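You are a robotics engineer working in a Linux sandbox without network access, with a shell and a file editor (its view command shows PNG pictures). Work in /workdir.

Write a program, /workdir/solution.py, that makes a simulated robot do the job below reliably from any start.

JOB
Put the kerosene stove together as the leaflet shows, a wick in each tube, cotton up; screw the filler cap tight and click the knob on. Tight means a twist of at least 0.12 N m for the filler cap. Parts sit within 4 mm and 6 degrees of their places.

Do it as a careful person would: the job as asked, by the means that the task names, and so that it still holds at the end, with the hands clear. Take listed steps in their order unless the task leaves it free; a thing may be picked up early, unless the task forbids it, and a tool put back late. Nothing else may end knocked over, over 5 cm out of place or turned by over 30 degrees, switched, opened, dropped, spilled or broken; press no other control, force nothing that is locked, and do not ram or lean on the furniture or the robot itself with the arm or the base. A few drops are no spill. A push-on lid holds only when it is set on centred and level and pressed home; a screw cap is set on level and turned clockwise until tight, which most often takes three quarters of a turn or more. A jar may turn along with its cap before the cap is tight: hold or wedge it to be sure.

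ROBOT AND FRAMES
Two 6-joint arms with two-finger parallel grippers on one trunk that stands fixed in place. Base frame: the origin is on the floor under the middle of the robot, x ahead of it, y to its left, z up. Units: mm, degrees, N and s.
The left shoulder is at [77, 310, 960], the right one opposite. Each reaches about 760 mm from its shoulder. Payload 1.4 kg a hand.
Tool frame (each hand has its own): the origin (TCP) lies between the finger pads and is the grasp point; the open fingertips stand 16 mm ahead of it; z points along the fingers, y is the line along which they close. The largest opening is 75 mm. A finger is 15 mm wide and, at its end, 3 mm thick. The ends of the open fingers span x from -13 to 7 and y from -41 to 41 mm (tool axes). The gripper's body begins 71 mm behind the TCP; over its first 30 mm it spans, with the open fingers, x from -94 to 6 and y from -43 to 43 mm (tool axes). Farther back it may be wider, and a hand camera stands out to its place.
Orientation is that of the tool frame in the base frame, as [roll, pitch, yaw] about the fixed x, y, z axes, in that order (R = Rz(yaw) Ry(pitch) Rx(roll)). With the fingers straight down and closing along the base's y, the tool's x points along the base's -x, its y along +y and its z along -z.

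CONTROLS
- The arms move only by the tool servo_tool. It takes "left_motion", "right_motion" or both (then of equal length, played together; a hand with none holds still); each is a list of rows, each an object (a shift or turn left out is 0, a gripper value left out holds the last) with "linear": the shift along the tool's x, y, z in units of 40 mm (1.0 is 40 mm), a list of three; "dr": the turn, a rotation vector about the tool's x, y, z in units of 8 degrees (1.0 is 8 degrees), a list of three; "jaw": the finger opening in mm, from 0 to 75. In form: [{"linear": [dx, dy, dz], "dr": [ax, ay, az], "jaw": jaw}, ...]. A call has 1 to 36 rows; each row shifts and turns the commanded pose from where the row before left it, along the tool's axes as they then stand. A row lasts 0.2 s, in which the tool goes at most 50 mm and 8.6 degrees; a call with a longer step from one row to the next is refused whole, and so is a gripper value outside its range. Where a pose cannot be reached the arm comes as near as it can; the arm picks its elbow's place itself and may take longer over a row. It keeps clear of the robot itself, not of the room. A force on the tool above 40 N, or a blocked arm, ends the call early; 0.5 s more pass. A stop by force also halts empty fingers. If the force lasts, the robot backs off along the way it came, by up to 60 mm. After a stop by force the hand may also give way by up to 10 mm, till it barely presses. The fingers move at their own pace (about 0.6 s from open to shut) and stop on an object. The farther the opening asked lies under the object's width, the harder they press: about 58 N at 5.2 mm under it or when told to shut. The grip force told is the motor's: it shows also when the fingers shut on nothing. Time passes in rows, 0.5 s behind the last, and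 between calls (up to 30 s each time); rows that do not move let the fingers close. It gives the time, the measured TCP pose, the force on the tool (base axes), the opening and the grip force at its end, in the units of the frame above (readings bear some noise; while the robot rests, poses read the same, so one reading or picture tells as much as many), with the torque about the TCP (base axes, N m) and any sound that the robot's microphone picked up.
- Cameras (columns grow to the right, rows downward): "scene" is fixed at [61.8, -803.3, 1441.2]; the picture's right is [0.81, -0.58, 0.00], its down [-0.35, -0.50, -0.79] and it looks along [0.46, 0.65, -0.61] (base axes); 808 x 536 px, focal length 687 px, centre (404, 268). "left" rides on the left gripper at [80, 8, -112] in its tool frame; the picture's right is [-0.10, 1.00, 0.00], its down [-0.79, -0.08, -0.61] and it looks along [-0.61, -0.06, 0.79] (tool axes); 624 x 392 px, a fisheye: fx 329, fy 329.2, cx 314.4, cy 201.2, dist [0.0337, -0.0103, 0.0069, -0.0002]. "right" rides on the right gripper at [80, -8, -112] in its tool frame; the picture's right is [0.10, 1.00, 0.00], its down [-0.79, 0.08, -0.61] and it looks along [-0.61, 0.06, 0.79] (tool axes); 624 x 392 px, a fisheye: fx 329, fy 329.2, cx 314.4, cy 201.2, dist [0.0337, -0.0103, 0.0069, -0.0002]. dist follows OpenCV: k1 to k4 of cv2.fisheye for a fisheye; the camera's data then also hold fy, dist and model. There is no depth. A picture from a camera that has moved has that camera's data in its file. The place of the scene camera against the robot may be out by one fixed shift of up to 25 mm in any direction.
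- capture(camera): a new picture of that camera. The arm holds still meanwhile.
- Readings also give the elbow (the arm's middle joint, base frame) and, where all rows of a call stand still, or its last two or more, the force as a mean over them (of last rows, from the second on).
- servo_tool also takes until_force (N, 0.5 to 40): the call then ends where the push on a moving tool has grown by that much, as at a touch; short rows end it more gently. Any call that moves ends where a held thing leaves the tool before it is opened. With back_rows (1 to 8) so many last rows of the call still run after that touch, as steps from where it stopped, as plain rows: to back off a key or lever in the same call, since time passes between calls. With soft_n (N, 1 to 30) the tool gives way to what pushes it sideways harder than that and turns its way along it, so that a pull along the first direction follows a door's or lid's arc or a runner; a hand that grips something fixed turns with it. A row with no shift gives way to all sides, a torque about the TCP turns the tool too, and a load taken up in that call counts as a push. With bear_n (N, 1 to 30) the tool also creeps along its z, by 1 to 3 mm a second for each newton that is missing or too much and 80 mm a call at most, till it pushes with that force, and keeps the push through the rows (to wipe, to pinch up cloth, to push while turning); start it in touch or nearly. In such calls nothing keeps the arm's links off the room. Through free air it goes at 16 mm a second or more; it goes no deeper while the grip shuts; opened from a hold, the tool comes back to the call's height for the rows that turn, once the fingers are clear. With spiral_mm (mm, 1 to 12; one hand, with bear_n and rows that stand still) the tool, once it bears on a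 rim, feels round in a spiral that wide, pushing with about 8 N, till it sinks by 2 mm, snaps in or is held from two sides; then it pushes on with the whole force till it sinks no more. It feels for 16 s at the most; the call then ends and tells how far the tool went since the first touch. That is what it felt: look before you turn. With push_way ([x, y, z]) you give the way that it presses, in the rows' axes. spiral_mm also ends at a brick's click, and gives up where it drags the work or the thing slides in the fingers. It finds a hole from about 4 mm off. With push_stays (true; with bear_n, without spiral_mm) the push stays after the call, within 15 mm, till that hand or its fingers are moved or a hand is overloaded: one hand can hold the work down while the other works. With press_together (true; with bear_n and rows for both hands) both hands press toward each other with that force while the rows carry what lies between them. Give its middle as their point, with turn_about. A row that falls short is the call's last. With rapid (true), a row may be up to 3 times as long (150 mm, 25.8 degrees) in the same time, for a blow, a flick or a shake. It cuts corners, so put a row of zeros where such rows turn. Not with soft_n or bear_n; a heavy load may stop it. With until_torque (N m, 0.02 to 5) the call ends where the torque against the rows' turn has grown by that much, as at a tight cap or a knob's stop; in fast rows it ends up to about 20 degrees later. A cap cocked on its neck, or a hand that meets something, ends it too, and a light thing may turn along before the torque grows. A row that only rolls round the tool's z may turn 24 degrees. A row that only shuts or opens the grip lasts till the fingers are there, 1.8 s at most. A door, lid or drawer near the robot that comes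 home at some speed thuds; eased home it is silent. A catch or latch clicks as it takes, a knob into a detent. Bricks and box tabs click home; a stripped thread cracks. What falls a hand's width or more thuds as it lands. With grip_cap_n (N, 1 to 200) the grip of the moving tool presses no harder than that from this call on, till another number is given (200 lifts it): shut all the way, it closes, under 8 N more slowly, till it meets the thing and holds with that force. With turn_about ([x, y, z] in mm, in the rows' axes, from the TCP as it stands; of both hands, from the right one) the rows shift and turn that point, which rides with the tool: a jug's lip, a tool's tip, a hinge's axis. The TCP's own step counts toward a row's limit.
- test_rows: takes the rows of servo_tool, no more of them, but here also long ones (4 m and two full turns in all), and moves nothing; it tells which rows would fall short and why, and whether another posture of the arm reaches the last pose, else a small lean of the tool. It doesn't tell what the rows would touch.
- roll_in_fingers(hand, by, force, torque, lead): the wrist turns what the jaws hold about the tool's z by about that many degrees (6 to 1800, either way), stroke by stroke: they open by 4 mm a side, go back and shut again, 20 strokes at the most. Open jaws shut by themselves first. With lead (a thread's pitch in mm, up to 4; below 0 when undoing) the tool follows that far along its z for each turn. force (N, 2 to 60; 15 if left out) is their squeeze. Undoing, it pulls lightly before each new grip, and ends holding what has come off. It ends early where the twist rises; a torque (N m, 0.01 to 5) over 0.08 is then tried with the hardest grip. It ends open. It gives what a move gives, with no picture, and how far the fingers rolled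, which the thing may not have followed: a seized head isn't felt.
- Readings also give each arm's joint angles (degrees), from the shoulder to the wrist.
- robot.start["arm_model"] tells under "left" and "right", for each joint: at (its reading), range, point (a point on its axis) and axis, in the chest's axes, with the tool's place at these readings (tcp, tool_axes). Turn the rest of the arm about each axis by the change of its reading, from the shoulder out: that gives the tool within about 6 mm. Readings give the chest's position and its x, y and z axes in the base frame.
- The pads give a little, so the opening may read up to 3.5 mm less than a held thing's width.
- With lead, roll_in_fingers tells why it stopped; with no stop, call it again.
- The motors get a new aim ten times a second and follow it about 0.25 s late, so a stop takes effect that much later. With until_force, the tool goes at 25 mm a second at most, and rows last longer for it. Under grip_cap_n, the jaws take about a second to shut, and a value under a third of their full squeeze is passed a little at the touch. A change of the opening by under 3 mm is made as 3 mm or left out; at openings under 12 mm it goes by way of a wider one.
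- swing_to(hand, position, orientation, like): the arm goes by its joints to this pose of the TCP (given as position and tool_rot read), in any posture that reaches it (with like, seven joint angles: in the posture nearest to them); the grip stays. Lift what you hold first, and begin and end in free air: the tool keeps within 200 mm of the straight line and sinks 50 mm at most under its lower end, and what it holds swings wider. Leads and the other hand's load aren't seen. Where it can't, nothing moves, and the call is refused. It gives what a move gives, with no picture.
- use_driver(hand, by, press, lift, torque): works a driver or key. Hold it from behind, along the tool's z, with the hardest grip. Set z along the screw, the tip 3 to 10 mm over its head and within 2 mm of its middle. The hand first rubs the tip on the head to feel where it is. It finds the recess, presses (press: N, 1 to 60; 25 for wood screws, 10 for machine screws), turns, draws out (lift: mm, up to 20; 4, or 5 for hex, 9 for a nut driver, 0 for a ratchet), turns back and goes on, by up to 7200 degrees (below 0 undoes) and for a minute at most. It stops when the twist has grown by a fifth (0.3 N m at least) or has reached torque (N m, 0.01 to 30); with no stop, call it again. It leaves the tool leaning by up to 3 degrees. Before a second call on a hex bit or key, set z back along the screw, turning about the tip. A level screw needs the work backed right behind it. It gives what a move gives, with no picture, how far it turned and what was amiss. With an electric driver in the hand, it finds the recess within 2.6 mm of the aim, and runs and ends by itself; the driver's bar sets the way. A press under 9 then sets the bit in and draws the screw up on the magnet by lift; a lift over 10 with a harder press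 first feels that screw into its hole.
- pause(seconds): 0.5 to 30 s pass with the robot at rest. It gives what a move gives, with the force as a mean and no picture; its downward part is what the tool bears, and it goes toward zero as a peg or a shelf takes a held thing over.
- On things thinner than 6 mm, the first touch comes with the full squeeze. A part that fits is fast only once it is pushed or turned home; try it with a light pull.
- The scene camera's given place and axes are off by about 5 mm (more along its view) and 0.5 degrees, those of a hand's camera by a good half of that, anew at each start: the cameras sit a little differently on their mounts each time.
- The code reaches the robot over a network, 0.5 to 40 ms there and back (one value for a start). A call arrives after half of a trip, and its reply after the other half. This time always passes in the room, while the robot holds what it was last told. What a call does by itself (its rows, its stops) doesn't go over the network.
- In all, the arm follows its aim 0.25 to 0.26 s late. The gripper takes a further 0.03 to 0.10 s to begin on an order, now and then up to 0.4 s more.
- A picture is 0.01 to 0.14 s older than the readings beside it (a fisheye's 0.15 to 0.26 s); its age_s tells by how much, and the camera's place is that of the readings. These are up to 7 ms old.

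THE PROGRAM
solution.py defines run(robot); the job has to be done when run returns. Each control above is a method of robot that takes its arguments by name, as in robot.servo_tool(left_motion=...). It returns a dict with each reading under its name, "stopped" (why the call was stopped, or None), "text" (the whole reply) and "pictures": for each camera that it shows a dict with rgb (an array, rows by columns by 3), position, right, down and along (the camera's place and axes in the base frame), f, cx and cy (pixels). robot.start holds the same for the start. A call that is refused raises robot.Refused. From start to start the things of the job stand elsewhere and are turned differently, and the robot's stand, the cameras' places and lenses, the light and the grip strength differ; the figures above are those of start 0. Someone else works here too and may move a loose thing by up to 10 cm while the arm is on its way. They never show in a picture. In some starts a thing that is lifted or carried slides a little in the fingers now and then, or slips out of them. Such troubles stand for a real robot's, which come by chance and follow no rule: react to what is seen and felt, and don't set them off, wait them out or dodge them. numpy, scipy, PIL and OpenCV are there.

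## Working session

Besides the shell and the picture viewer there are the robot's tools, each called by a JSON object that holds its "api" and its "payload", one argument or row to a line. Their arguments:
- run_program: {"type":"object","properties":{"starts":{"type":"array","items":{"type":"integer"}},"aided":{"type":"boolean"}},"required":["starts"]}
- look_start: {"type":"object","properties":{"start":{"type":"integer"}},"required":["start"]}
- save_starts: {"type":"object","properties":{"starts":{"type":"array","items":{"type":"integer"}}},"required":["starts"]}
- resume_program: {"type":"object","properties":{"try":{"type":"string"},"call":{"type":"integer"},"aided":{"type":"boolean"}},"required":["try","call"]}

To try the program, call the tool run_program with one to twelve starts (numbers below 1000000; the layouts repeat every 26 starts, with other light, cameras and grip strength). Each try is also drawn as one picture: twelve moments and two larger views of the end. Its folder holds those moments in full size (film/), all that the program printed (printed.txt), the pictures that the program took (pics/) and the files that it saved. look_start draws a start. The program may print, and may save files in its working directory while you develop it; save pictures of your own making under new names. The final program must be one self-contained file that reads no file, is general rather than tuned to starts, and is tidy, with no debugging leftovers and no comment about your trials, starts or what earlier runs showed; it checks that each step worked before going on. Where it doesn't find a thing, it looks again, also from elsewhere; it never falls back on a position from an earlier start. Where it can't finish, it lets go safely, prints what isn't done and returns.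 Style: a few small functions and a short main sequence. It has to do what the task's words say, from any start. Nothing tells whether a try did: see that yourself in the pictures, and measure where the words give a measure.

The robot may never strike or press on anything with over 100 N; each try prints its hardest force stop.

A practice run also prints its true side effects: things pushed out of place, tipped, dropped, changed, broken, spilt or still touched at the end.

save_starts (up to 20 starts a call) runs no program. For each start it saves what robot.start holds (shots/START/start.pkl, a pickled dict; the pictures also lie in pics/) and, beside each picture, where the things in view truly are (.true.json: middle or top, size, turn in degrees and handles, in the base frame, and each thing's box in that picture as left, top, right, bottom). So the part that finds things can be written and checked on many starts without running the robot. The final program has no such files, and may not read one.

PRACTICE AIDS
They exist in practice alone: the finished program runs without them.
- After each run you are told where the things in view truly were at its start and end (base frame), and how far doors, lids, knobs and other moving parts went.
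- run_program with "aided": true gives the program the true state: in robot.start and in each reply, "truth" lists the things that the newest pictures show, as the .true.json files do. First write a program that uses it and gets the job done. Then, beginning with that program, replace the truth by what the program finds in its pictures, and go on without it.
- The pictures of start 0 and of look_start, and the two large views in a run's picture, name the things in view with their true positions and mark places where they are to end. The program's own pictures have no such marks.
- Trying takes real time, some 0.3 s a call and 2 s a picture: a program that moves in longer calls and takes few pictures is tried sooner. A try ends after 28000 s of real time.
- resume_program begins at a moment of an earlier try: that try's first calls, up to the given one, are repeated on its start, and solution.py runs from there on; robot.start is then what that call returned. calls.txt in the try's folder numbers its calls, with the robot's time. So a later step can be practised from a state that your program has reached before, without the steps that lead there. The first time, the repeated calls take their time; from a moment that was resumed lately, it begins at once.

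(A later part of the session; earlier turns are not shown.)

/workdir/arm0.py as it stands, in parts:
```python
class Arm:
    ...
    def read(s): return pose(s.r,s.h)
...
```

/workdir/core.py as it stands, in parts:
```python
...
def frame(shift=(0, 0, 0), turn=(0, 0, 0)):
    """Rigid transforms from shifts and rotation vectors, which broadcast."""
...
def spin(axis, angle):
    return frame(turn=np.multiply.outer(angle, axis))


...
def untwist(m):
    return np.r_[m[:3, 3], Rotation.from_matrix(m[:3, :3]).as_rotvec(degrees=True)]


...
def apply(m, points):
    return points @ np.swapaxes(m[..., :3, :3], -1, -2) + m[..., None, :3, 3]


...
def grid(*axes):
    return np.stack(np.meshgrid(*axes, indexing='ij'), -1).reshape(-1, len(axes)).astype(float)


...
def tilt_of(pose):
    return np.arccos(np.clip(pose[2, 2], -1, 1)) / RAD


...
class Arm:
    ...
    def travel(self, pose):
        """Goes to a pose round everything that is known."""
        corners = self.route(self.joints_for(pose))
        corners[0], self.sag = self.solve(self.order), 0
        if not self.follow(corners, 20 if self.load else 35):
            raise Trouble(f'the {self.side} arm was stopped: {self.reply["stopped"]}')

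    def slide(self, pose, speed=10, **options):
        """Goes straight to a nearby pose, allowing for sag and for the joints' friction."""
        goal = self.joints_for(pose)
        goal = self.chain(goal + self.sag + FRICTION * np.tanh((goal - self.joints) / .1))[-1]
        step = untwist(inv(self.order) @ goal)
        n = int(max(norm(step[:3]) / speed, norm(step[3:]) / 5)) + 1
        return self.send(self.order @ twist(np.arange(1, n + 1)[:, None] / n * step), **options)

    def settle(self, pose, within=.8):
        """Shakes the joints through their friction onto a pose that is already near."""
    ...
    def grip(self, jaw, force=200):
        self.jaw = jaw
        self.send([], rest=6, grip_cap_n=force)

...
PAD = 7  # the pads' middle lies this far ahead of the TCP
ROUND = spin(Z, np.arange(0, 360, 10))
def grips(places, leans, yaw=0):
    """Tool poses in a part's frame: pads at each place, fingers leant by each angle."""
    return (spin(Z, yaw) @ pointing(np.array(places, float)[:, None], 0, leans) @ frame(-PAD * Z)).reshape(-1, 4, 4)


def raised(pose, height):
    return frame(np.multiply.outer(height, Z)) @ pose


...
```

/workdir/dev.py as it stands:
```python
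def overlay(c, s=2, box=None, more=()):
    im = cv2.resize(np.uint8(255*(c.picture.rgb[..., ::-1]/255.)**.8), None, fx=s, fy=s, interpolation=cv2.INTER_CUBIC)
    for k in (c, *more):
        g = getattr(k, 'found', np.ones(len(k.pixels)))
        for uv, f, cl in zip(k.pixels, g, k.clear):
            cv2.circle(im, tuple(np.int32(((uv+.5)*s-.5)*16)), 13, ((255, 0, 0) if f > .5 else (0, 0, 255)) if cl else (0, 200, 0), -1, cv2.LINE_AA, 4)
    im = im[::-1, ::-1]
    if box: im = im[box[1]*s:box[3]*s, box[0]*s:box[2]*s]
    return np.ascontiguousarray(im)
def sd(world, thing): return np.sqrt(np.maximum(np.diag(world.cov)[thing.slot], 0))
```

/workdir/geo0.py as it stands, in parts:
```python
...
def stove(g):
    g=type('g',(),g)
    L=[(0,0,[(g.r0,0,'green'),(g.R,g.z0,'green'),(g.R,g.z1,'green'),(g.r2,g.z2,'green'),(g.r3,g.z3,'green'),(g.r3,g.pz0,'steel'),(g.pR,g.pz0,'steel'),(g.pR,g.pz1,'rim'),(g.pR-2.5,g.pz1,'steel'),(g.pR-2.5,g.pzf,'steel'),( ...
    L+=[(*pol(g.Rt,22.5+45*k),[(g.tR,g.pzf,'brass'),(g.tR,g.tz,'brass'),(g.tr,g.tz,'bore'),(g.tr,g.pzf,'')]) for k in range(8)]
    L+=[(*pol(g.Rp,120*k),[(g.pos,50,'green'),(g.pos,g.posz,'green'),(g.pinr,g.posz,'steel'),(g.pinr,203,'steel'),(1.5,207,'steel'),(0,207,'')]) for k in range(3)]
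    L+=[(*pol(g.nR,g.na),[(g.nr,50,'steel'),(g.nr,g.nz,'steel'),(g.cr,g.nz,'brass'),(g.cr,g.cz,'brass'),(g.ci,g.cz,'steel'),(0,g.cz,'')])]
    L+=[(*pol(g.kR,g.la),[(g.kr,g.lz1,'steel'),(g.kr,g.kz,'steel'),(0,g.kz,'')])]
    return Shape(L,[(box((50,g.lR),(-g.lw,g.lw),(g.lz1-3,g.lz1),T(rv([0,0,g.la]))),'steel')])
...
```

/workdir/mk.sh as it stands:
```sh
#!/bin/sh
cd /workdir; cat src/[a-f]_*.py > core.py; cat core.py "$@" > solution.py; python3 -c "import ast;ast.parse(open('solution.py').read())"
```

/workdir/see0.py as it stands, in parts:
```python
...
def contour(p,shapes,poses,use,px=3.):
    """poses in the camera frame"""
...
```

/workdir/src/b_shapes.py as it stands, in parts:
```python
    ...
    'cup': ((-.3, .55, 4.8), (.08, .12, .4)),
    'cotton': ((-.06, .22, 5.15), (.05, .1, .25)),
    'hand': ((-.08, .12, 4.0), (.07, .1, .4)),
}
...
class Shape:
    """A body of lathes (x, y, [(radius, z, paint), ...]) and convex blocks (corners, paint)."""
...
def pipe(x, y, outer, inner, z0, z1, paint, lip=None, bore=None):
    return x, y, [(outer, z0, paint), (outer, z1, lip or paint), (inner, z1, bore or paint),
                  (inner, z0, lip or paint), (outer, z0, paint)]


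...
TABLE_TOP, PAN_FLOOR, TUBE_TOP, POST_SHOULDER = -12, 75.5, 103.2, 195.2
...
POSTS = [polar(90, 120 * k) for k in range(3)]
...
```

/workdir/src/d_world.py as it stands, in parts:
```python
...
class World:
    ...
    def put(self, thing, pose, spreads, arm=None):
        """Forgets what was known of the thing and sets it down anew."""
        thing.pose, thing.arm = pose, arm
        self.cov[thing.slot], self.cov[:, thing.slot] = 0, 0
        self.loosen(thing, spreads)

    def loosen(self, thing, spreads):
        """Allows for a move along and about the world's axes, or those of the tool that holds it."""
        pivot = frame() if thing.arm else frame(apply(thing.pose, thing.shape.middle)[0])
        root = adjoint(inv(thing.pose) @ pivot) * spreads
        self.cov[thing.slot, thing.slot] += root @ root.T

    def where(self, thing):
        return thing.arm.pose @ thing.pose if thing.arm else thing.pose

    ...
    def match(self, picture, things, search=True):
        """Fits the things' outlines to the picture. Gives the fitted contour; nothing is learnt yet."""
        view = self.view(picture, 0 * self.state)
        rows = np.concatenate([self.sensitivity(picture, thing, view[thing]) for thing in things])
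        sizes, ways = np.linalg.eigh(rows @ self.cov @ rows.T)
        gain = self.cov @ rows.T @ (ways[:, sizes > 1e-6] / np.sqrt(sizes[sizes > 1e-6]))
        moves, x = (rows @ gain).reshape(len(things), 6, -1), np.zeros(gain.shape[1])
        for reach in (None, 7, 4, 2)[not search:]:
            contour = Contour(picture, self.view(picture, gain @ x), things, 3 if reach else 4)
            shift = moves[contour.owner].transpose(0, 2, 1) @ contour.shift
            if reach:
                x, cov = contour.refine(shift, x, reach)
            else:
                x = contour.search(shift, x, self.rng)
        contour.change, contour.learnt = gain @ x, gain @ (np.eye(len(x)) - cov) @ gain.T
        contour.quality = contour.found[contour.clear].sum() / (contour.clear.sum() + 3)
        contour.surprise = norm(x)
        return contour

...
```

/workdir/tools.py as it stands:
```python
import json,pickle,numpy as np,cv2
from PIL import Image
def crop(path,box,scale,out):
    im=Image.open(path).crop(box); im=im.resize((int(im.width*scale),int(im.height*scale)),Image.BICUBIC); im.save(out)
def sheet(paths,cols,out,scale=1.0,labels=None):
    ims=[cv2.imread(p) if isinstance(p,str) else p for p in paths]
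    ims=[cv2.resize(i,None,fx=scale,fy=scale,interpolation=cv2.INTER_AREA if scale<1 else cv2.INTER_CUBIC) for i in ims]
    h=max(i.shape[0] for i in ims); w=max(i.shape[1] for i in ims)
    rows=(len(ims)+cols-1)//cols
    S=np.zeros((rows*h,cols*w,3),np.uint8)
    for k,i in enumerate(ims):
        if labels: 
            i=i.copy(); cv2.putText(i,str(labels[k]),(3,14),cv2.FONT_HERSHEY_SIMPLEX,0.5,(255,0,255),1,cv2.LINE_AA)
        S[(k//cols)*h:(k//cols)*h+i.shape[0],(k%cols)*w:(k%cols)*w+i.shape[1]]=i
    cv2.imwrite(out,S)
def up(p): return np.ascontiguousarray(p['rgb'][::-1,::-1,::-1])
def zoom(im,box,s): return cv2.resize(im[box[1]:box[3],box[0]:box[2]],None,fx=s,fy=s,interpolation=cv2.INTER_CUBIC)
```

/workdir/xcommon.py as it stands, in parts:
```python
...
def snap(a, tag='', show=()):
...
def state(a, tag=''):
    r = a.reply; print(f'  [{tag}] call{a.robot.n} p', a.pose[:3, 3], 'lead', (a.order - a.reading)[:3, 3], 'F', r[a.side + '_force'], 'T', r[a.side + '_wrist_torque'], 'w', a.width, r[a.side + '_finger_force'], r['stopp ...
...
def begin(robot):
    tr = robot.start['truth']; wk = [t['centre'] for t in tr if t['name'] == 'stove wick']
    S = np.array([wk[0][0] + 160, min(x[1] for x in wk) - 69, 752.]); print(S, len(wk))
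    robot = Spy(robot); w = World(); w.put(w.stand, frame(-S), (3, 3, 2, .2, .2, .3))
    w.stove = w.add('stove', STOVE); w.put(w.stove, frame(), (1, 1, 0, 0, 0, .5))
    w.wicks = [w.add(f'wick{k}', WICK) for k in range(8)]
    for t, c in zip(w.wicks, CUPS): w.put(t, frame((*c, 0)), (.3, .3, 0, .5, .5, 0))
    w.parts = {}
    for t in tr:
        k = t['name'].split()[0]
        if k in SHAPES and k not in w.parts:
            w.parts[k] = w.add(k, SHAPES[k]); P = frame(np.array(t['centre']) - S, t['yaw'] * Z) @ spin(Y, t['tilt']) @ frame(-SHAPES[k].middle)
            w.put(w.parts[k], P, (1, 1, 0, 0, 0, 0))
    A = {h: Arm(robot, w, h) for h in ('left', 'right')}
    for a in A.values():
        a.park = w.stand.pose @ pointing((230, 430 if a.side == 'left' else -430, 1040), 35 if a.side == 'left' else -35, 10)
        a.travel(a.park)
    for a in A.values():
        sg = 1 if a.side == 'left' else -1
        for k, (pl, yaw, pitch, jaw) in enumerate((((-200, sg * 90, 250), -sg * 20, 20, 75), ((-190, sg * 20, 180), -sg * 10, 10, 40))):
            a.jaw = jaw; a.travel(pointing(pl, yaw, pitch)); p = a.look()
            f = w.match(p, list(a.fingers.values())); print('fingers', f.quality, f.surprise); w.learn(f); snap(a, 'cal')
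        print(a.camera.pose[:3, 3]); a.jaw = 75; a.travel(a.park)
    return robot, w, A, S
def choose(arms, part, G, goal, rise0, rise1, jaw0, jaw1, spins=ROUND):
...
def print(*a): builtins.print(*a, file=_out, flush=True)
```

View /workdir/v/a.png

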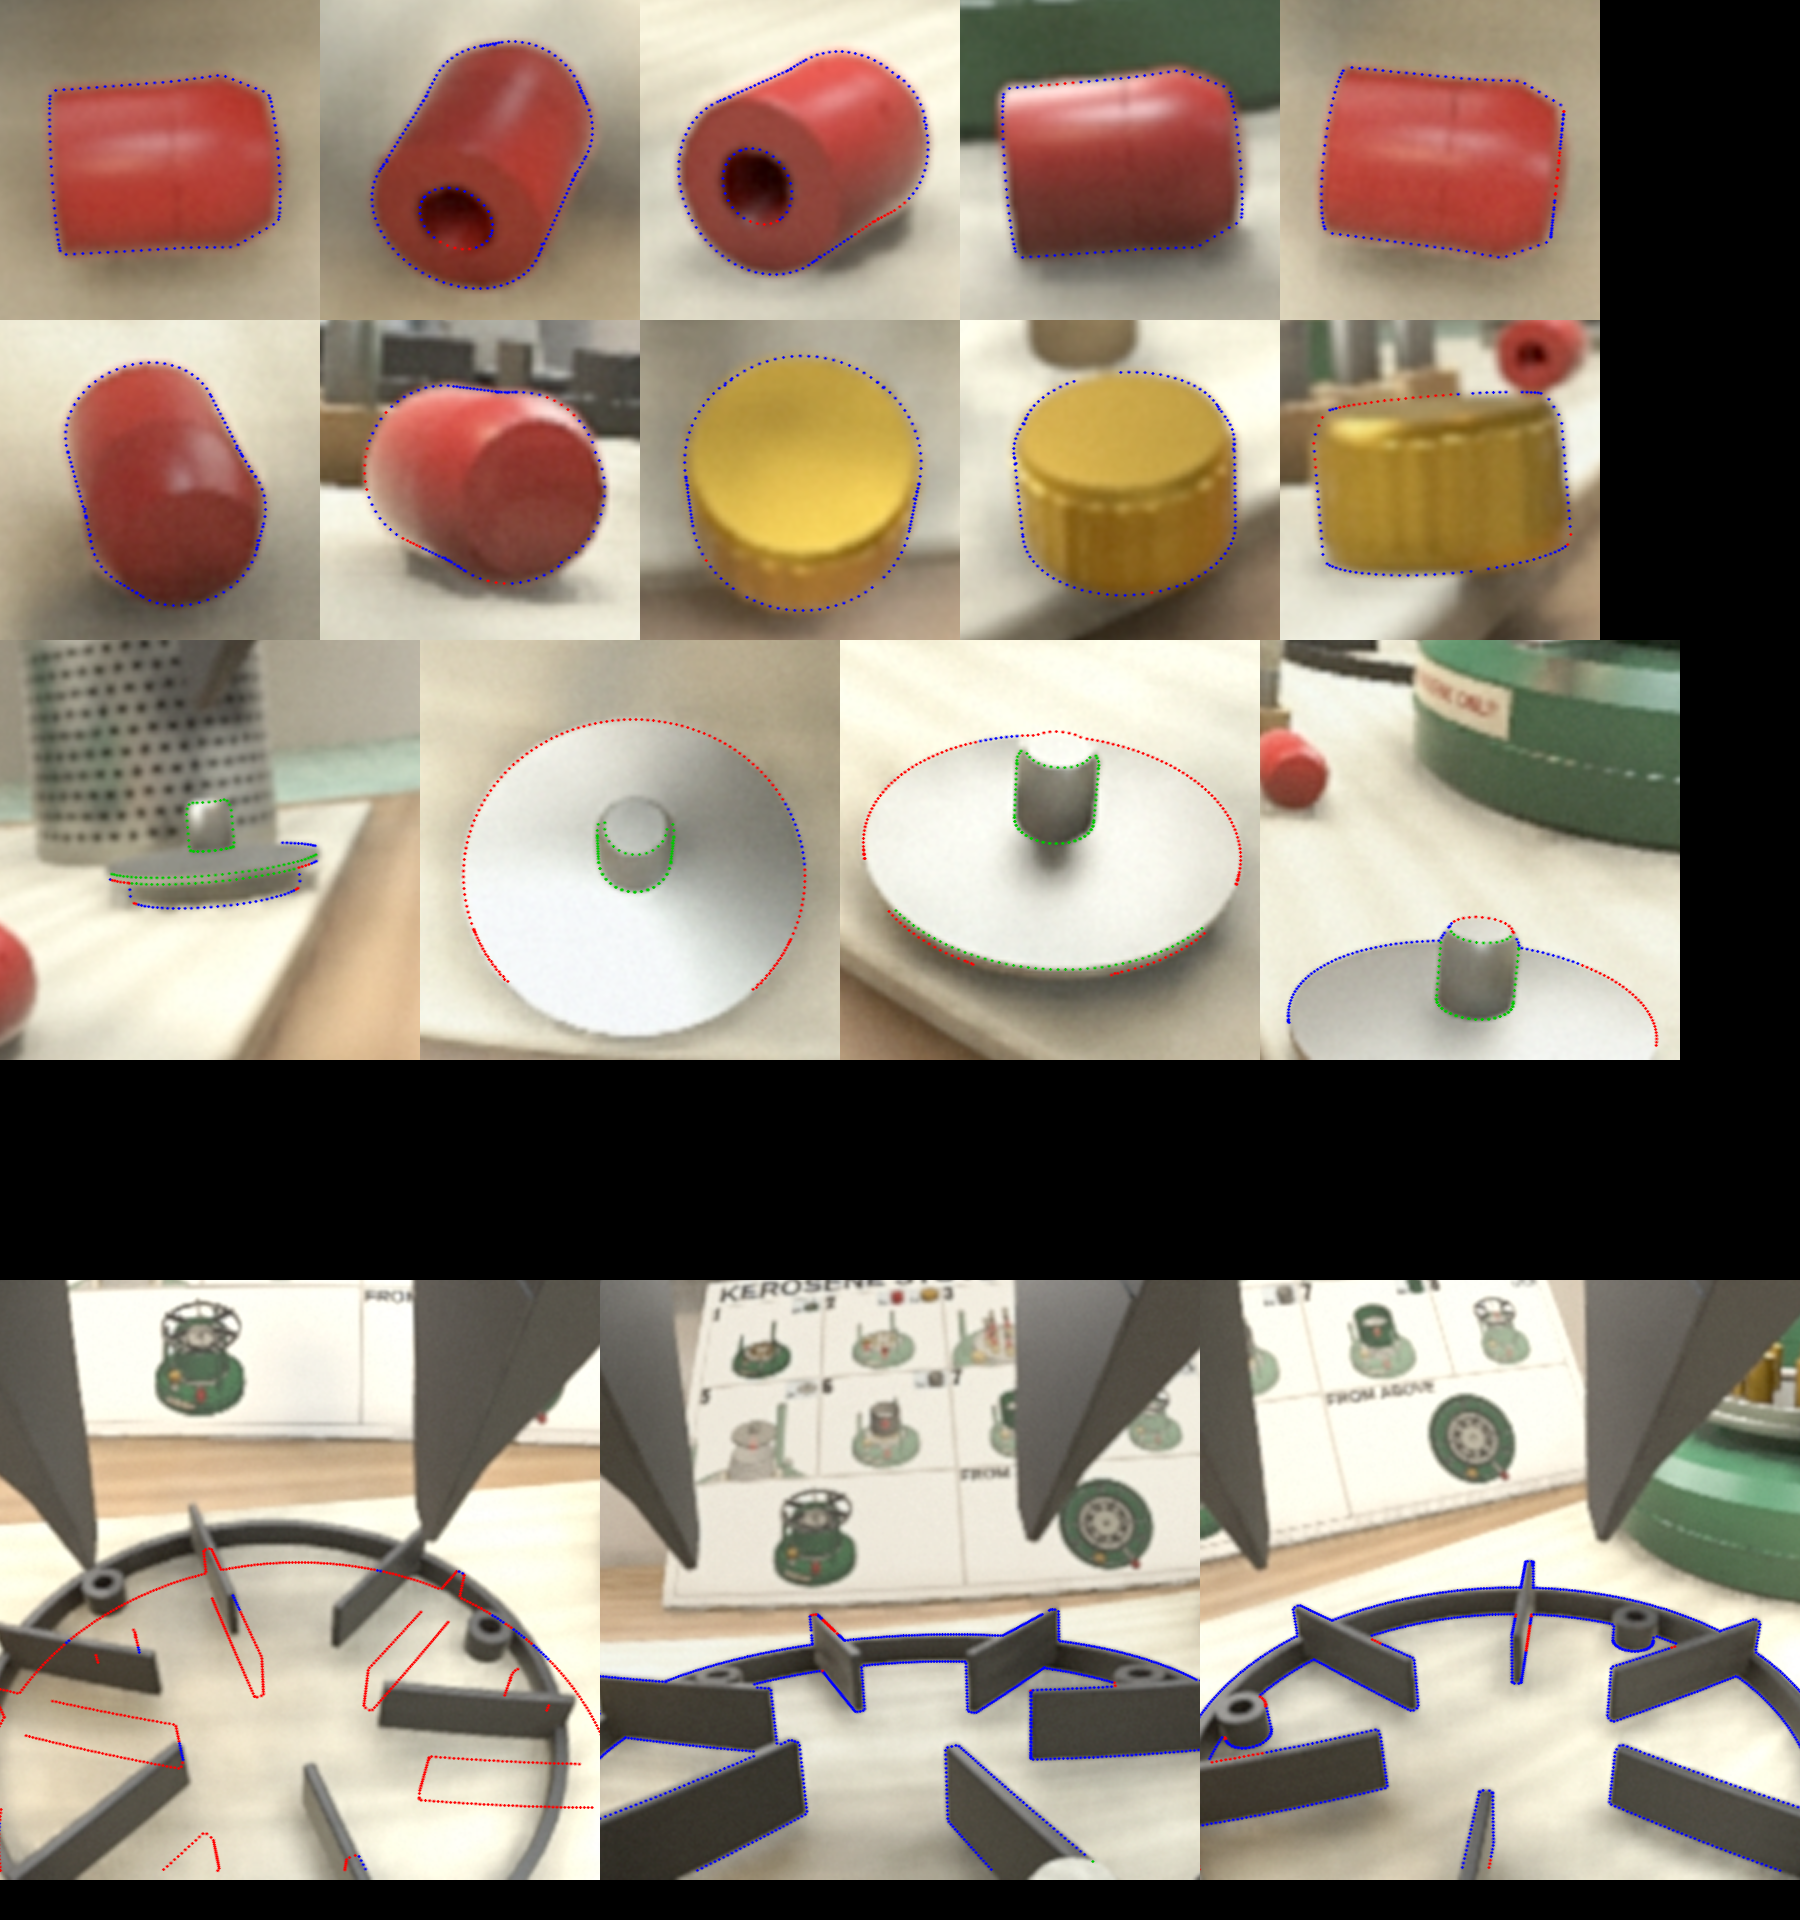

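```bash
cd /workdir && python3 - <<'E'
s=open('src/b_shapes.py').read()
a=s.index('WICK = ')
s=s[:a]+'''WICK = Shape([(0, 0, [(0, 0, 'tin'), (3.5, 0, 'tin'), (5, 2, 'tin'), (5, 28, 'cotton'), (4.6, 29, 'cotton'),
                      (4.6, 51.5, 'cotton'), (0, 52, '')])])
KNOB = Shape([(0, 0, [(0, 14, 'hole'), (4.3, 14, 'hole'), (4.3, 0, 'red'), (10.7, 0, 'red'), (10.8, 16, 'red'),
                      (11.3, 22, 'red'), (8.5, 28, 'red'), (0, 28, '')])])
CAP = Shape([(0, 0, [(0, 14, 'bore'), (11, 14, 'bore'), (11, 0, 'brass'), (15.1, 0, 'brass'), (15.1, 15, 'brass'),
                     (13.6, 18, 'brass'), (0, 18, '')])])
INNER = Shape([pipe(0, 0, 30, 28, 0, 88, 'steel', 'rim', 'inside')])
OUTER = Shape([pipe(0, 0, 52.5, 50.5, 0, 96, 'steel', 'rim', 'inside')])
SHIELD = Shape([pipe(0, 0, 69.5, 67.5, 0, 112, 'green')])
SPREADER = Shape([(0, 0, [(0, 0, 'inside'), (26.5, 0, 'inside'), (26.5, 8, 'inside'), (33, 8, 'tin'), (33, 10, 'tin'),
                          (7, 13.5, '')]),
                  (0, 0, [(7, 13.5, 'inside'), (7, 25.5, 'inside'), (5.5, 28, 'tin'), (0, 28, '')])])
SUPPORT = Shape([pipe(0, 0, 103, 98.5, 0, 11, 'black')] + [pipe(*at, 8.4, 4.5, 0, 11.5, 'black') for at in POSTS],
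                [(apply(spin(Z, a), grid((38.6, 102), (-1.7, 1.7), (4, 25))), 'black') for a in range(30, 360, 60)])


'''
s=s.replace("    'cotton': ((-.06, .22, 5.15), (.05, .1, .25)),\n","    'tin': ((-.06, .15, 5.1), (.07, .12, .5)),\n    'cotton': ((-.07, .25, 5.1), (.07, .12, .5)),\n")
open('src/b_shapes.py','w').write(s)
s=open('src/d_world.py').read()
s=s.replace("contour.quality = contour.found[contour.clear].sum() / (contour.clear.sum() + 3)","contour.quality = contour.found.sum() / (np.where(contour.clear, 1, .7).sum() + 3)")
open('src/d_world.py','w').write(s)
s=open('xcommon.py').read()
s=s.replace("P = frame(np.array(t['centre']) - S, t['yaw'] * Z)","P = frame(np.array(t['centre']) - S, (t['yaw'] + 90 * (k == 'pan')) * Z)")
s+='''
def retruth(a, part, S):
    """re-seat the estimate from the truth if it is far off"""
    w = a.world
    for t in a.robot.truth:
        if t['name'].split()[0] == part.name:
            m = apply(part.pose, part.shape.middle)[0]; d = np.array(t['centre']) - S - m
            if norm(d) > 5:
                print('MOVED', part.name, d); P = frame(d * (1, 1, 0)) @ part.pose
                if part.name == 'pan': P = frame(P[:3, 3], (t['yaw'] + 90) * Z)
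                w.put(part, P, (2, 2, 0, 0, 0, 1)); return True
def terr(a, part, S):
    return [(np.array(t['centre']) - S - apply(a.world.where(part), part.shape.middle)[0], t['tilt'], round(tilt_of(a.world.where(part)), 1)) for t in a.robot.truth if t['name'].split()[0] == part.name]
def xpick(A, S, part, G, goal, lift, rise, opening, release, force, spins=ROUND):
    w = A['left'].world
    while True:
        a, g0, g1, turn = choose(A.values(), part, G, goal(), lift, rise + 20, opening, release, spins)
        o = A['left' if a.side == 'right' else 'right']
        if norm((o.pose - o.park)[:3, 3]) > 30: o.travel(o.park)
        print('pick', untwist(part.pose @ g0 @ spin(Y, 180)), 'place', untwist(goal() @ g1 @ spin(Y, 180)))
        a.jaw = opening; a.travel(raised(part.pose @ g0, lift)); w.loosen(part, (1, 1, 0, .3, .3, 1)); snap(a, 'pick', [part])
        if retruth(a, part, S): continue
        print('  true', terr(a, part, S)); P = part.pose @ g0; 
        a.slide(P); a.settle(P); snap(a, 'down', [part]); print('  miss', untwist(inv(a.pose) @ P), 'true', terr(a, part, S))
        if retruth(a, part, S): a.slide(raised(P, lift)); continue
        break
    a.grip(0, force); state(a, 'grip')
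    H = inv(a.pose) @ part.pose @ turn; H[1, 3] -= (H @ g1 @ [0, 0, PAD, 1])[1]
    w.put(part, H, (1, .5, 1, 2, 2, 2), a); a.load = part
    a.slide(raised(a.pose, lift)); state(a, 'lift'); snap(a, 'lift', [part]); print('  slip', untwist(part.pose @ inv(H)), 'true', terr(a, part, S))
    return a
def xalign(a, S, part, goal, rise):
    w = a.world; at = lambda h: raised(goal() @ inv(part.pose), h); H = part.pose
    a.travel(at(rise + 20)); w.loosen(part, (.3, .2, .3, .5, .5, .5)); snap(a, 'above', [part]); print('  slip', untwist(part.pose @ inv(H)), 'true', terr(a, part, S))
    a.slide(at(rise + 4))
    for _ in range(3):
        a.settle(at(rise + 4)); snap(a, 'mouth', [part]); m = untwist(inv(raised(goal(), rise + 4)) @ w.where(part)); print('  tip miss', m, 'true', terr(a, part, S))
        if norm(m[:2]) < 1: break
    return at
'''
open('xcommon.py','w').write(s)
E
cat > x4.py <<'E'
@guarded
def run(robot):
    robot, w, A, S = begin(robot)
    L = np.arange(-40, 71, 10)
    for name, G, seat, lift, rise, opening, release, force, spins in (
        ('inner', grips([(0, 0, 76), (0, 0, 68)], L), PAN_FLOOR, 40, 55, 75, 70, 25, ROUND),
        ('flame', grips([(0, 0, 25), (0, 0, 27)], L), PAN_FLOOR + 80, 40, 8, 34, 26, 30, ROUND),
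        ('outer', grips([(0, 51.5, 86)], np.arange(-60, 61, 10)), PAN_FLOOR, 40, 110, 20, 14, 40, ROUND),
        ('heat', grips([(0, 68.5, 102)], np.arange(-60, 61, 10)), PAN_FLOOR, 40, 135, 20, 13, 50, ROUND),
        ('pan', np.concatenate([grips([(r, 0, 16) for r in (-55, 55)], L, yaw) for yaw in (30, 90)]), POST_SHOULDER, 40, 12, 22, 16, 200, ROUND[::12])):
        part = w.parts[name]; goal = lambda: w.stove.pose @ frame(seat * Z)
        a = xpick(A, S, part, G, goal, lift, rise, opening, release, force, spins)
        at = xalign(a, S, part, goal, rise)
        if rise > 40:
            a.slide(at(33)); a.settle(at(33)); snap(a, 'mid', [part]); print('  tip miss', untwist(inv(raised(goal(), 33)) @ w.where(part)), 'true', terr(a, part, S)); a.settle(at(33))
            a.slide(at(18), 5); state(a, 'in'); print('  h', untwist(inv(goal()) @ w.where(part)))
        a.slide(at(-3), 5); state(a, 'seat'); print('  h', untwist(inv(goal()) @ w.where(part))); snap(a, 'seat', [part]); print('  true', terr(a, part, S))
        a.grip(release); state(a, 'open'); w.put(part, goal(), (1.5, 1.5, 2, 1, 1, 1)); a.load = None
        a.slide(raised(a.pose, 35)); snap(a, 'left', [part]); print('  rests', untwist(part.pose), 'true', terr(a, part, S))
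    a.jaw = 75; a.travel(a.park)
E
./mk.sh dev.py xcommon.py x4.py
```

```text
(no output)
```

{"api": "run_program", "payload": {
  "starts": [2],
  "aided": true
}}

```text
start 2: the program crashed; ended at 475 s after 195 calls; force stops 0; side effects: stove trivet is still touched; picture: runs/011_start2/film.png
truly, at the start (base frame, mm): stove wick middle [375.0, 305.0, 778.0], turned -90.0 degrees; stove wick middle [375.0, 267.0, 778.0], turned -90.0 degrees; stove wick middle [375.0, 229.0, 778.0], turned -90.0 degrees; stove wick middle [375.0, 191.0, 778.0], turned -90.0 degrees; stove wick middle [375.0, 153.0, 778.0], turned -90.0 degrees; stove wick middle [375.0, 115.0, 778.0], turned -90.0 degrees; stove wick middle [375.0, 77.0, 778.0], turned -90.0 degrees; stove wick middle [375.0, 39.0, 778.0], turned -90.0 degrees; inner burner sleeve middle [422.0, -442.0, 796.0], turned 32.0 degrees; outer burner sleeve middle [405.0, -315.0, 800.0], turned -90.0 degrees; heat shield middle [648.0, -264.0, 808.0], turned -26.0 degrees; flame spreader middle [355.0, -199.0, 766.0], turned 56.0 degrees; pan support middle [530.0, 242.0, 765.0], turned -167.0 degrees; filler cap middle [327.0, 177.0, 761.0], turned 69.0 degrees; lever knob middle [363.0, -43.0, 763.0], turned 88.0 degrees; cream work board middle [490.0, -30.0, 753.0], turned -90.0 degrees
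truly, at the end (base frame, mm): stove wick middle [375.0, 305.0, 778.0], turned -90.0 degrees; stove wick middle [375.0, 267.0, 778.0], turned -90.0 degrees; stove wick middle [375.0, 229.0, 778.0], turned -90.0 degrees; stove wick middle [375.0, 191.0, 778.0], turned -90.0 degrees; stove wick middle [375.0, 153.0, 778.0], turned -90.0 degrees; stove wick middle [375.0, 115.0, 778.0], turned -90.0 degrees; stove wick middle [375.0, 77.0, 778.0], turned -90.0 degrees; stove wick middle [375.0, 39.0, 778.0], turned -90.0 degrees; inner burner sleeve middle [537.0, -27.0, 871.0], turned 114.0 degrees; outer burner sleeve middle [537.0, -30.0, 875.0], turned -1.0 degrees; heat shield middle [543.0, -24.0, 889.0], turned 12.0 degrees; flame spreader middle [353.0, -200.0, 766.0], turned 56.0 degrees; pan support middle [516.0, 243.0, 788.0], turned -167.0 degrees; filler cap middle [327.0, 177.0, 761.0], turned 69.0 degrees; lever knob middle [368.0, -42.0, 763.0], turned 7.0 degrees; cream work board middle [490.0, -30.0, 753.0], turned -90.0 degrees
Traceback (most recent call last):
  File "solution.py", line 786, in run
    try: body(robot)
         ~~~~^^^^^^^
  File "solution.py", line 843, in run
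    at = xalign(a, S, part, goal, rise)
  File "solution.py", line 825, in xalign
    a.travel(at(rise + 20)); w.loosen(part, (.3, .2, .3, .5, .5, .5)); snap(a, 'above', [part]); print('  slip', untwist(part.pose @ inv(H)), 'true', terr(a, part, S))
    ~~~~~~~~^^^^^^^^^^^^^^^
  File "solution.py", line 654, in travel
    corners = self.route(self.joints_for(pose))
  File "solution.py", line 650, in route
    raise Trouble(f'no clear way for the {self.side} arm')
<run_path>.Trouble: no clear way for the left arm
```

```bash
cd /workdir && cat > lg.sh <<'E'
#!/bin/sh
d=${1:-$(ls -d runs/* | tail -1)}; grep -v -e fingers -e ' cal:' $d/log.txt | sed -E 's/ d \[[^]]*\]//; s/np.float64//g; s/array//g; s/None None \[\]//; s/([0-9]\.[0-9])[0-9]+/\1/g; s/  */ /g' | cut -c1-220; tail -5 $d/printed.txt
E
chmod +x lg.sh; ./lg.sh
```

```text
[535. -30. 752.] 8
[ 81.3 7.0 -110.6]
[ 79.2 -6.2 -107.6]
plan inner [(inf), (3.3)] right 8 29 4
pick [-116.5 -409.2 81.3 -13.2 -38.5 -36.4] place [ -2.8 -3.5 156.8 13.9 -38.3 38.2]
 pic4 call18 pick: q 0.8 s 0.9 ['0.5/1.0']
 true [(([0.5, 0.8, 0. ]), 0, (0.1))]
 pic5 call21 down: q 0.8 s 0.6 ['0.3/2.0']
 miss [-0.2 0.3 -0.0 -0.0 -0.0 0.0] true [(([ 0.5, 1.0, -0. ]), 0, (0.0))]
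 [grip] call22 p [-117.4 -410.4 81.2] lead [ 0.3 0.5 -0.0] F [-0.5, -0.3, 0.0] T [0.0, -0.0, 0.0] w 57.9 25.2 
 [lift] call23 p [-119.1 -409.6 118.2] lead [ 3. -0.3 5.8] F [-0.8, -0.2, -1.8] T [-0.0, -0.0, 0.0] w 57.9 24.7 
 pic6 call24 lift: q 0.8 s 0.6 ['0.4/1.1']
 slip [-0.1 0.3 -0.7 0.1 -0.4 -0.7] true [(([ 0.7, 0.7, -1.3]), 1, (0.7))]
 pic7 call27 above: q 0.7 s 1.1 ['0.4/1.5']
 slip [ 0.3 -0.1 -0.0 0.2 0.5 -0.0] true [(([-0.6, 1.5, -4.4]), 1, (1.3))]
 pic8 call33 mouth: q 0.7 s 1.4 ['0.3/0.6']
 tip miss [-0.7 0.5 -2.5 -0.1 0.1 0.2] true [(([-0.7 , 1.1, -4.9]), 2, (0.2))]
 pic9 call39 mid: q 0.7 s 1.2 ['0.4/0.7']
 tip miss [ 0.7 -0.2 -0.6 -0.0 0.0 -0.1 ] true [(([-0.1 , 1.2, -4.8]), 3, (0.1))]
 [in] call44 p [ -2.3 -3.2 174.2] lead [ 0.7 1.3 -2.5] F [0.3, -0.3, 0.4] T [-0.0, 0.0, 0.0] w 57.3 25.4 
 h [ 0.7 0.7 17.9 0.1 -0.2 -0.0]
 [seat] call45 p [ 0.1 -2.8 160.5 ] lead [-0.7 -1.1 -9.7] F [0.8, 0.7, 3.4] T [-0.1, 0.1, 0.0] w 57.3 25.1 
 h [ 4.1 1.9 4.2 0.6 -0.9 0.0]
 pic10 call46 seat: q 0.7 s 1.7 ['0.3/1.0']
 true [(([-0.8, 0.5, -4.6]), 1, (1.2))]
 [open] call47 p [ -1.2 -1.2 161.8] lead [ -0.2 -1.7 -10.1] F [-0.7, 0.6, 0.7] T [-0.0, 0.0, 0.0] w 70.2 0.1 
 pic11 call49 left: q 0.7 s 1.6 ['0.6/2.8']
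 rests [ 2.1 1.7 74.5 -0.3 0.4 0.0] true [(([-0.4, 0.9, 0.5 ]), 0, (0.5))]
plan flame [(5.7), (6.4)] left 23 27 35
pick [-185.4 -165.3 29.3 -20.7 -67.8 -29.6] place [ -6.3 -0.0 184.8 -6.1 -69.8 -8.7]
 pic12 call53 pick: q 0.5 s 2.0 ['0.7/5.7']
MOVED flame [-5.2 1.5 0. ]
plan flame [(5.7), (6.4)] left 23 27 35
pick [-185.4 -165.3 29.3 -20.7 -67.9 -29.6] place [ -5.7 0.0 184.8 -6.0 -69.8 -8.5]
 pic13 call55 pick: q 0.5 s 1.4 ['0.7/3.5']
MOVED flame [-6.3 1.8 0. ]
plan flame [(5.7), (6.4)] left 23 27 35
pick [-185.5 -165.3 29.3 -20.6 -67.9 -29.6] place [ -5.3 0.1 184.8 -5.9 -69.8 -8.5]
 pic14 call57 pick: q 0.5 s 1.0 ['0.7/3.2']
MOVED flame [-6.0 1.5 0. ]
plan flame [(5.7), (6.4)] left 23 27 35
pick [-185.4 -165.3 29.3 -20.6 -67.9 -29.6] place [ -4.9 0.2 184.8 -5.9 -69.8 -8.4]
 pic15 call59 pick: q 0.5 s 1.1 ['0.7/2.8']
MOVED flame [-5.7 1.1 0. ]
plan flame [(5.7), (6.4)] left 23 27 35
pick [-185.4 -165.3 29.3 -20.6 -67.8 -29.6] place [ -4.4 0.2 184.8 -5.8 -69.8 -8.3]
 pic16 call61 pick: q 0.5 s 1.2 ['0.7/2.7']
MOVED flame [-5.5 0.7 0. ]
plan flame [(5.7), (6.4)] left 23 27 35
pick [-185.4 -165.3 29.4 -20.6 -67.8 -29.6] place [ -3.9 0.3 184.8 -5.8 -69.8 -8.3]
 pic17 call63 pick: q 0.5 s 1.3 ['0.7/2.6']
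MOVED flame [-5.3 0.5 0. ]
plan flame [(5.7), (6.4)] left 23 27 35
pick [-185.4 -165.3 29.4 -20.6 -67.7 -29.6] place [ -3.4 0.4 184.8 -5.7 -69.8 -8.2]
 pic18 call65 pick: q 0.5 s 1.3 ['0.7/2.5']
MOVED flame [-5.4 0.3 0. ]
plan flame [(5.7), (6.4)] left 23 27 35
pick [-185.4 -165.3 29.4 -20.6 -67.7 -29.6] place [ -2.8 0.4 184.8 -5.7 -69.8 -8.2]
 pic19 call67 pick: q 0.5 s 1.1 ['0.7/2.4']
MOVED flame [-5.2 0.2 0. ]
plan flame [(5.7), (6.4)] left 23 27 35
pick [-185.4 -165.3 29.4 -20.6 -67.7 -29.6] place [ -2.3 0.4 184.8 -5.7 -69.8 -8.1]
 pic20 call69 pick: q 0.5 s 1.0 ['0.7/2.4']
MOVED flame [-5.2 0.1 0. ]
plan flame [(5.7), (6.4)] left 23 27 35
pick [-185.4 -165.3 29.4 -20.6 -67.7 -29.6] place [ -1.9 0.3 184.8 -5.7 -69.8 -8.1]
 pic21 call71 pick: q 0.5 s 1.0 ['0.7/2.3']
 true [(([-4.9, -0.0, 0. ]), 0, (0.1))]
 pic22 call77 down: q 0.6 s 0.5 ['0.8/2.7']
 miss [ 2.2 2.4 -0.2 0.1 0.0 0.1] true [(([-3.9, -0.9, 0. ]), 0, (0.5))]
 [grip] call78 p [-180.6 -167.7 31.3] lead [-0.1 0.5 -0.6] F [0.2, -0.1, -0.2] T [0.0, -0.0, 0.0] w 12.6 25.8 
 [lift] call79 p [-179.3 -166.5 67.6] lead [0. 0. 0.] F [0.3, 1.1, -0.9] T [-0.0, -0.0, 0.0] w 0.0 0.0 stopped in row 5 (left hand): the held thing left the tool; the commanded pose is now the measured one None ['stopped
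 pic23 call80 lift: q 0.4 s 6.0 ['0.2/0.9']
 slip [ 0. 0. 0. -0. -0. 0.] true [(([ -3.0, -0. , -31.6]), 0, (0.7))]
 pic24 call83 above: q 0.7 s 4.2 ['0.2/0.5']
 slip [ 0. 0. 0. -0. -0. 0.] true []
 pic25 call89 mouth: q 0.7 s 2.3 ['0.1/1.0']
 tip miss [-0.3 0.1 3.7 -0.1 -0.2 0.2] true []
 [seat] call90 p [ 0.5 -1.0 185.4] lead [ 0.0 0.9 -4.3] F [0.5, -0.5, 0.5] T [0.0, 0.0, 0.0] w 0.0 0.0 
 h [-0.2 -0.6 -1.3 0.0 -0.1 -0.0]
 pic26 call91 seat: q 0.6 s 1.3 ['0.3/1.9']
 true []
 [open] call92 p [ 0.3 -1.3 185.6] lead [ 0.1 1.0 -3.7] F [-0.3, 0.8, 0.1] T [-0.0, -0.0, 0.0] w 25.9 0.0 
 pic27 call94 left: q 0.7 s 1.3 ['0.5/1.9']
 rests [ 4.7 -0.3 152.5 0.4 0.9 -0.3] true []
plan outer [(inf), (5.0)] right 10 5 5
pick [-100.3 -242.6 91.3 -13.9 -38.3 -38.3] place [-37.4 28.6 166.8 17.2 -37.4 47.4]
 pic28 call97 pick: q 0.7 s 2.5 ['0.6/1.6']
 true [(([-0.2 , 1.6, 0. ]), 0, (0.3))]
 pic29 call103 down: q 0.7 s 1.0 ['0.4/1.6']
 miss [-1.3 0.3 0.2 -0.2 -0.0 0.1] true [(([-0.2, 1.5, 0. ]), 0, (0.3))]
 [grip] call104 p [-100.6 -243.8 90.6] lead [ 0.1 0.3 -1.3] F [0.2, 0.4, 0.4] T [0.0, 0.0, 0.0] w 2.7 42.5 
 [lift] call105 p [-103.1 -243.3 127.2] lead [3.5 0.7 4.8] F [-0.9, -0.5, -1.6] T [0.0, -0.0, -0.0] w 2.7 42.8 
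 pic30 call106 lift: q 0.7 s 0.7 ['0.5/2.1']
 slip [ 0.3 0.9 -0.6 0.4 -0.0 0.9] true [(([-0.6 , 1.3, -0.6]), 0, (0.4))]
 pic31 call109 above: q 0.8 s 2.4 ['0.7/1.0']
 slip [-0.0 0.0 -0.2 0.1 0.1 0.2] true [(([-2.5, 2.7 , 0.0]), 1, (1.4))]
 pic32 call115 mouth: q 0.8 s 1.4 ['0.7/0.6']
 tip miss [-1.7 0.6 -2.0 -0.0 0.1 0.0] true [(([-2.8, 2.5, -0.4]), 0, (0.1))]
 pic33 call120 mouth: q 0.8 s 1.3 ['0.7/0.6']
 tip miss [ 0.9 0.8 -0.0 -0.0 -0.0 0.0] true [(([-2.1, 2.5, -0.4]), 0, (0.1))]
 pic34 call125 mouth: q 0.8 s 1.0 ['0.7/0.7']
 tip miss [ 0.1 -0.0 0.2 0.1 -0.0 -0.0] true [(([-2.4, 2.7, -0.7]), 0, (0.2))]
 pic35 call130 mid: q 0.8 s 2.5 ['0.6/0.8']
 tip miss [ 0.6 -1.0 -0.4 -0.1 0.0 -0.0] true [(([-2.3, 1.1, -0.0]), 0, (0.2))]
 [in] call135 p [-40.6 28.3 183.4 ] lead [2.9 1.4 2.9] F [-0.5, 1.2, 0.0] T [0.0, 0.0, -0.0] w 2.7 42.3 
 h [-0.4 0.8 17.6 0.1 -0.1 0.1]
 [seat] call136 p [-39.3 26.7 166.0] lead [ 3.2 0.4 -0.9] F [-0.8, -0.3, 1.1] T [-0.1, 0.1, -0.0] w 2.7 42.1 
 h [ 1.1 -1.1 0.6 0.0 -0.4 -0.2]
 pic36 call137 seat: q 0.8 s 2.2 ['0.7/0.7']
 true [(([-1.1, 1.5 , -0.0]), 1, (0.3))]
 [open] call138 p [-40.1 25.3 166.0] lead [ 2.9 0.9 -1.0] F [-1.3, -1.0, 0.3] T [0.0, 0.0, -0.0] w 13.8 0.1 
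 pic37 call140 left: q 0.8 s 1.6 ['0.7/1.1']
 rests [ 1.7 -2.8 74.8 0.1 -0.0 0.0] true [(([-1.6, 0.9, 0.1]), 0, (0.2))]
plan heat [(inf), (4.6)] right 11 4 5
pick [ 91.2 -168.8 106.5 6.1 -49.7 13.1 ] place [-55.1 38.3 182. 21.8 -46.7 46.7]
 pic38 call142 pick: q 0.7 s 1.1 ['0.7/2.5']
 true [(([-1.6, 2.1, 0. ]), 0, (0.1))]
 pic39 call146 down: q 0.6 s 1.4 ['0.6/2.5']
 miss [-0.1 1.9 -0.6 -0. -0.0 -0.1] true [(([-2.4, 1.6, 0. ]), 0, (0.2))]
 [grip] call147 p [ 93.5 -171.4 106.2] lead [ 0.3 -1.4 -1.7] F [-0.8, 0.7, 0.2] T [0.0, -0.0, -0.0] w 3.5 50.7 
 [lift] call148 p [ 85.9 -171.9 133.7] lead [ 8.3 1.2 15.5] F [0.1, -0.1, -2.7] T [0.1, -0.0, 0.0] w 3.5 50.6 
 pic40 call149 lift: q 0.7 s 0.8 ['0.7/1.5']
 slip [ 0.0 0.4 -0.5 1.7 -0.1 0.1] true [(([-3.7, 2.3, -0.5]), 3, (2.6))]
 pic41 call151 above: q 0.8 s 0.9 ['0.6/3.4']
 slip [ 0.2 0.1 0.2 -0.1 -1.6 -0.0] true [(([-2.6, 1.8 , -0.3]), 1, (1.2))]
 pic42 call157 mouth: q 0.8 s 1.5 ['0.6/1.3']
 tip miss [-1.2 0.3 0.6 0.0 -0.0 0.1] true [(([-3.1 , 2.1, -0.1]), 1, (0.1))]
 pic43 call162 mouth: q 0.8 s 0.5 ['0.6/0.9']
 tip miss [ 1.1 -0.9 -1.6 -0.0 0.0 -0.0] true [(([-2.5, 2.2, -0.8]), 0, (0.1))]
 pic44 call167 mouth: q 0.8 s 1.0 ['0.6/0.8']
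 tip miss [-1.2 -0.3 -5.6 -0.2 0.3 -0.1] true [(([-2.5, 2.5, 0.1 ]), 0, (0.5))]
 pic45 call173 mid: q 0.8 s 2.2 ['0.6/1.0']
 tip miss [ 1.2 -3.1 -2.2 -0.1 -0.0 -0.3] true [(([-1.5, 1.4, -1.3 ]), 0, (0.2))]
 [in] call178 p [-53.8 38.1 201.7] lead [7.3 2.2 8.3] F [0.2, 1.0, 0.0] T [0.0, 0.1, 0.0] w 2.7 51.3 
 h [ 0.5 0.6 19.7 0.2 -0.1 -0.0]
 [seat] call179 p [-50.0 39.8 188.6] lead [3.5 0.8 0.0] F [0.8, 1.0, 1.2] T [0.0, 0.1, -0.0] w 2.7 51.2 
 h [ 6.9 3.6 7.5 0.8 -1.4 0.1 ]
 pic46 call180 seat: q 0.8 s 0.8 ['0.1/0.6']
 true [(([ 1.4, 4.3, -0.6]), 6, (1.7))]
 [open] call181 p [-50.3 40.5 188.4 ] lead [ 3.6 0.4 -0.0] F [0.1, 0.2, 0.7] T [0.0, 0.1, -0.0] w 12.6 0.0 
 pic47 call183 left: q 0.8 s 1.0 ['0.5/7.8']
 rests [ 9.6 4.3 82.3 4.6 -4.2 0.1] true [(([ 2.5, 6.1, -0.9]), 6, (6.2))]
plan pan [(4.2), (inf)] left 32 0 2
pick [-62.9 258.6 21.8 4.5 -39.8 12.4] place [-50.4 27.6 216.5 -10.4 -39.0 -28.6]
 pic48 call186 pick: q 0.7 s 2.5 ['0.6/2.4']
 true [(([-1.1, -0.1, 0. ]), 0, (0.2))]
 pic49 call192 down: q 0.5 s 2.6 ['0.6/1.3']
 miss [-0.8 -0.0 0.9 -0.0 0.2 -0.1] true [(([-0.1, -0.1, -0. ]), 0, (0.1))]
 [grip] call193 p [-62.5 257.9 22.4] lead [-0.0 -0.0 -0.9] F [-1.8, 0.5, 0.0] T [-0.0, -0.2, 0.0] w 3.7 50.9 
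 [lift] call194 p [-75.8 261.0 49.5] lead [15.4 -0.9 14.5] F [0.5, -0.3, -3.4] T [-0.0, 0.1, 0.0] w 3.7 50.9 
 pic50 call195 lift: q 0.6 s 1.2 ['0.7/0.3']
 slip [-0.0 0.0 -0.0 0.2 -0.4 0.1] true [(([-0.1, -0.2, -0.4]), 3, (3.5))]
  File "solution.py", line 654, in travel
    corners = self.route(self.joints_for(pose))
  File "solution.py", line 650, in route
    raise Trouble(f'no clear way for the {self.side} arm')
<run_path>.Trouble: no clear way for the left arm
```

```bash
cd /workdir && python3 -c "
from tools import *
I=(5,9,21,22,34,35,45,50)
sheet([cv2.imread(f'runs/011_start2/o{i:03d}.jpg')[184:784,174:1074] for i in I],2,'v/a.png',.8,labels=I)"
```

```text
(no output)
```

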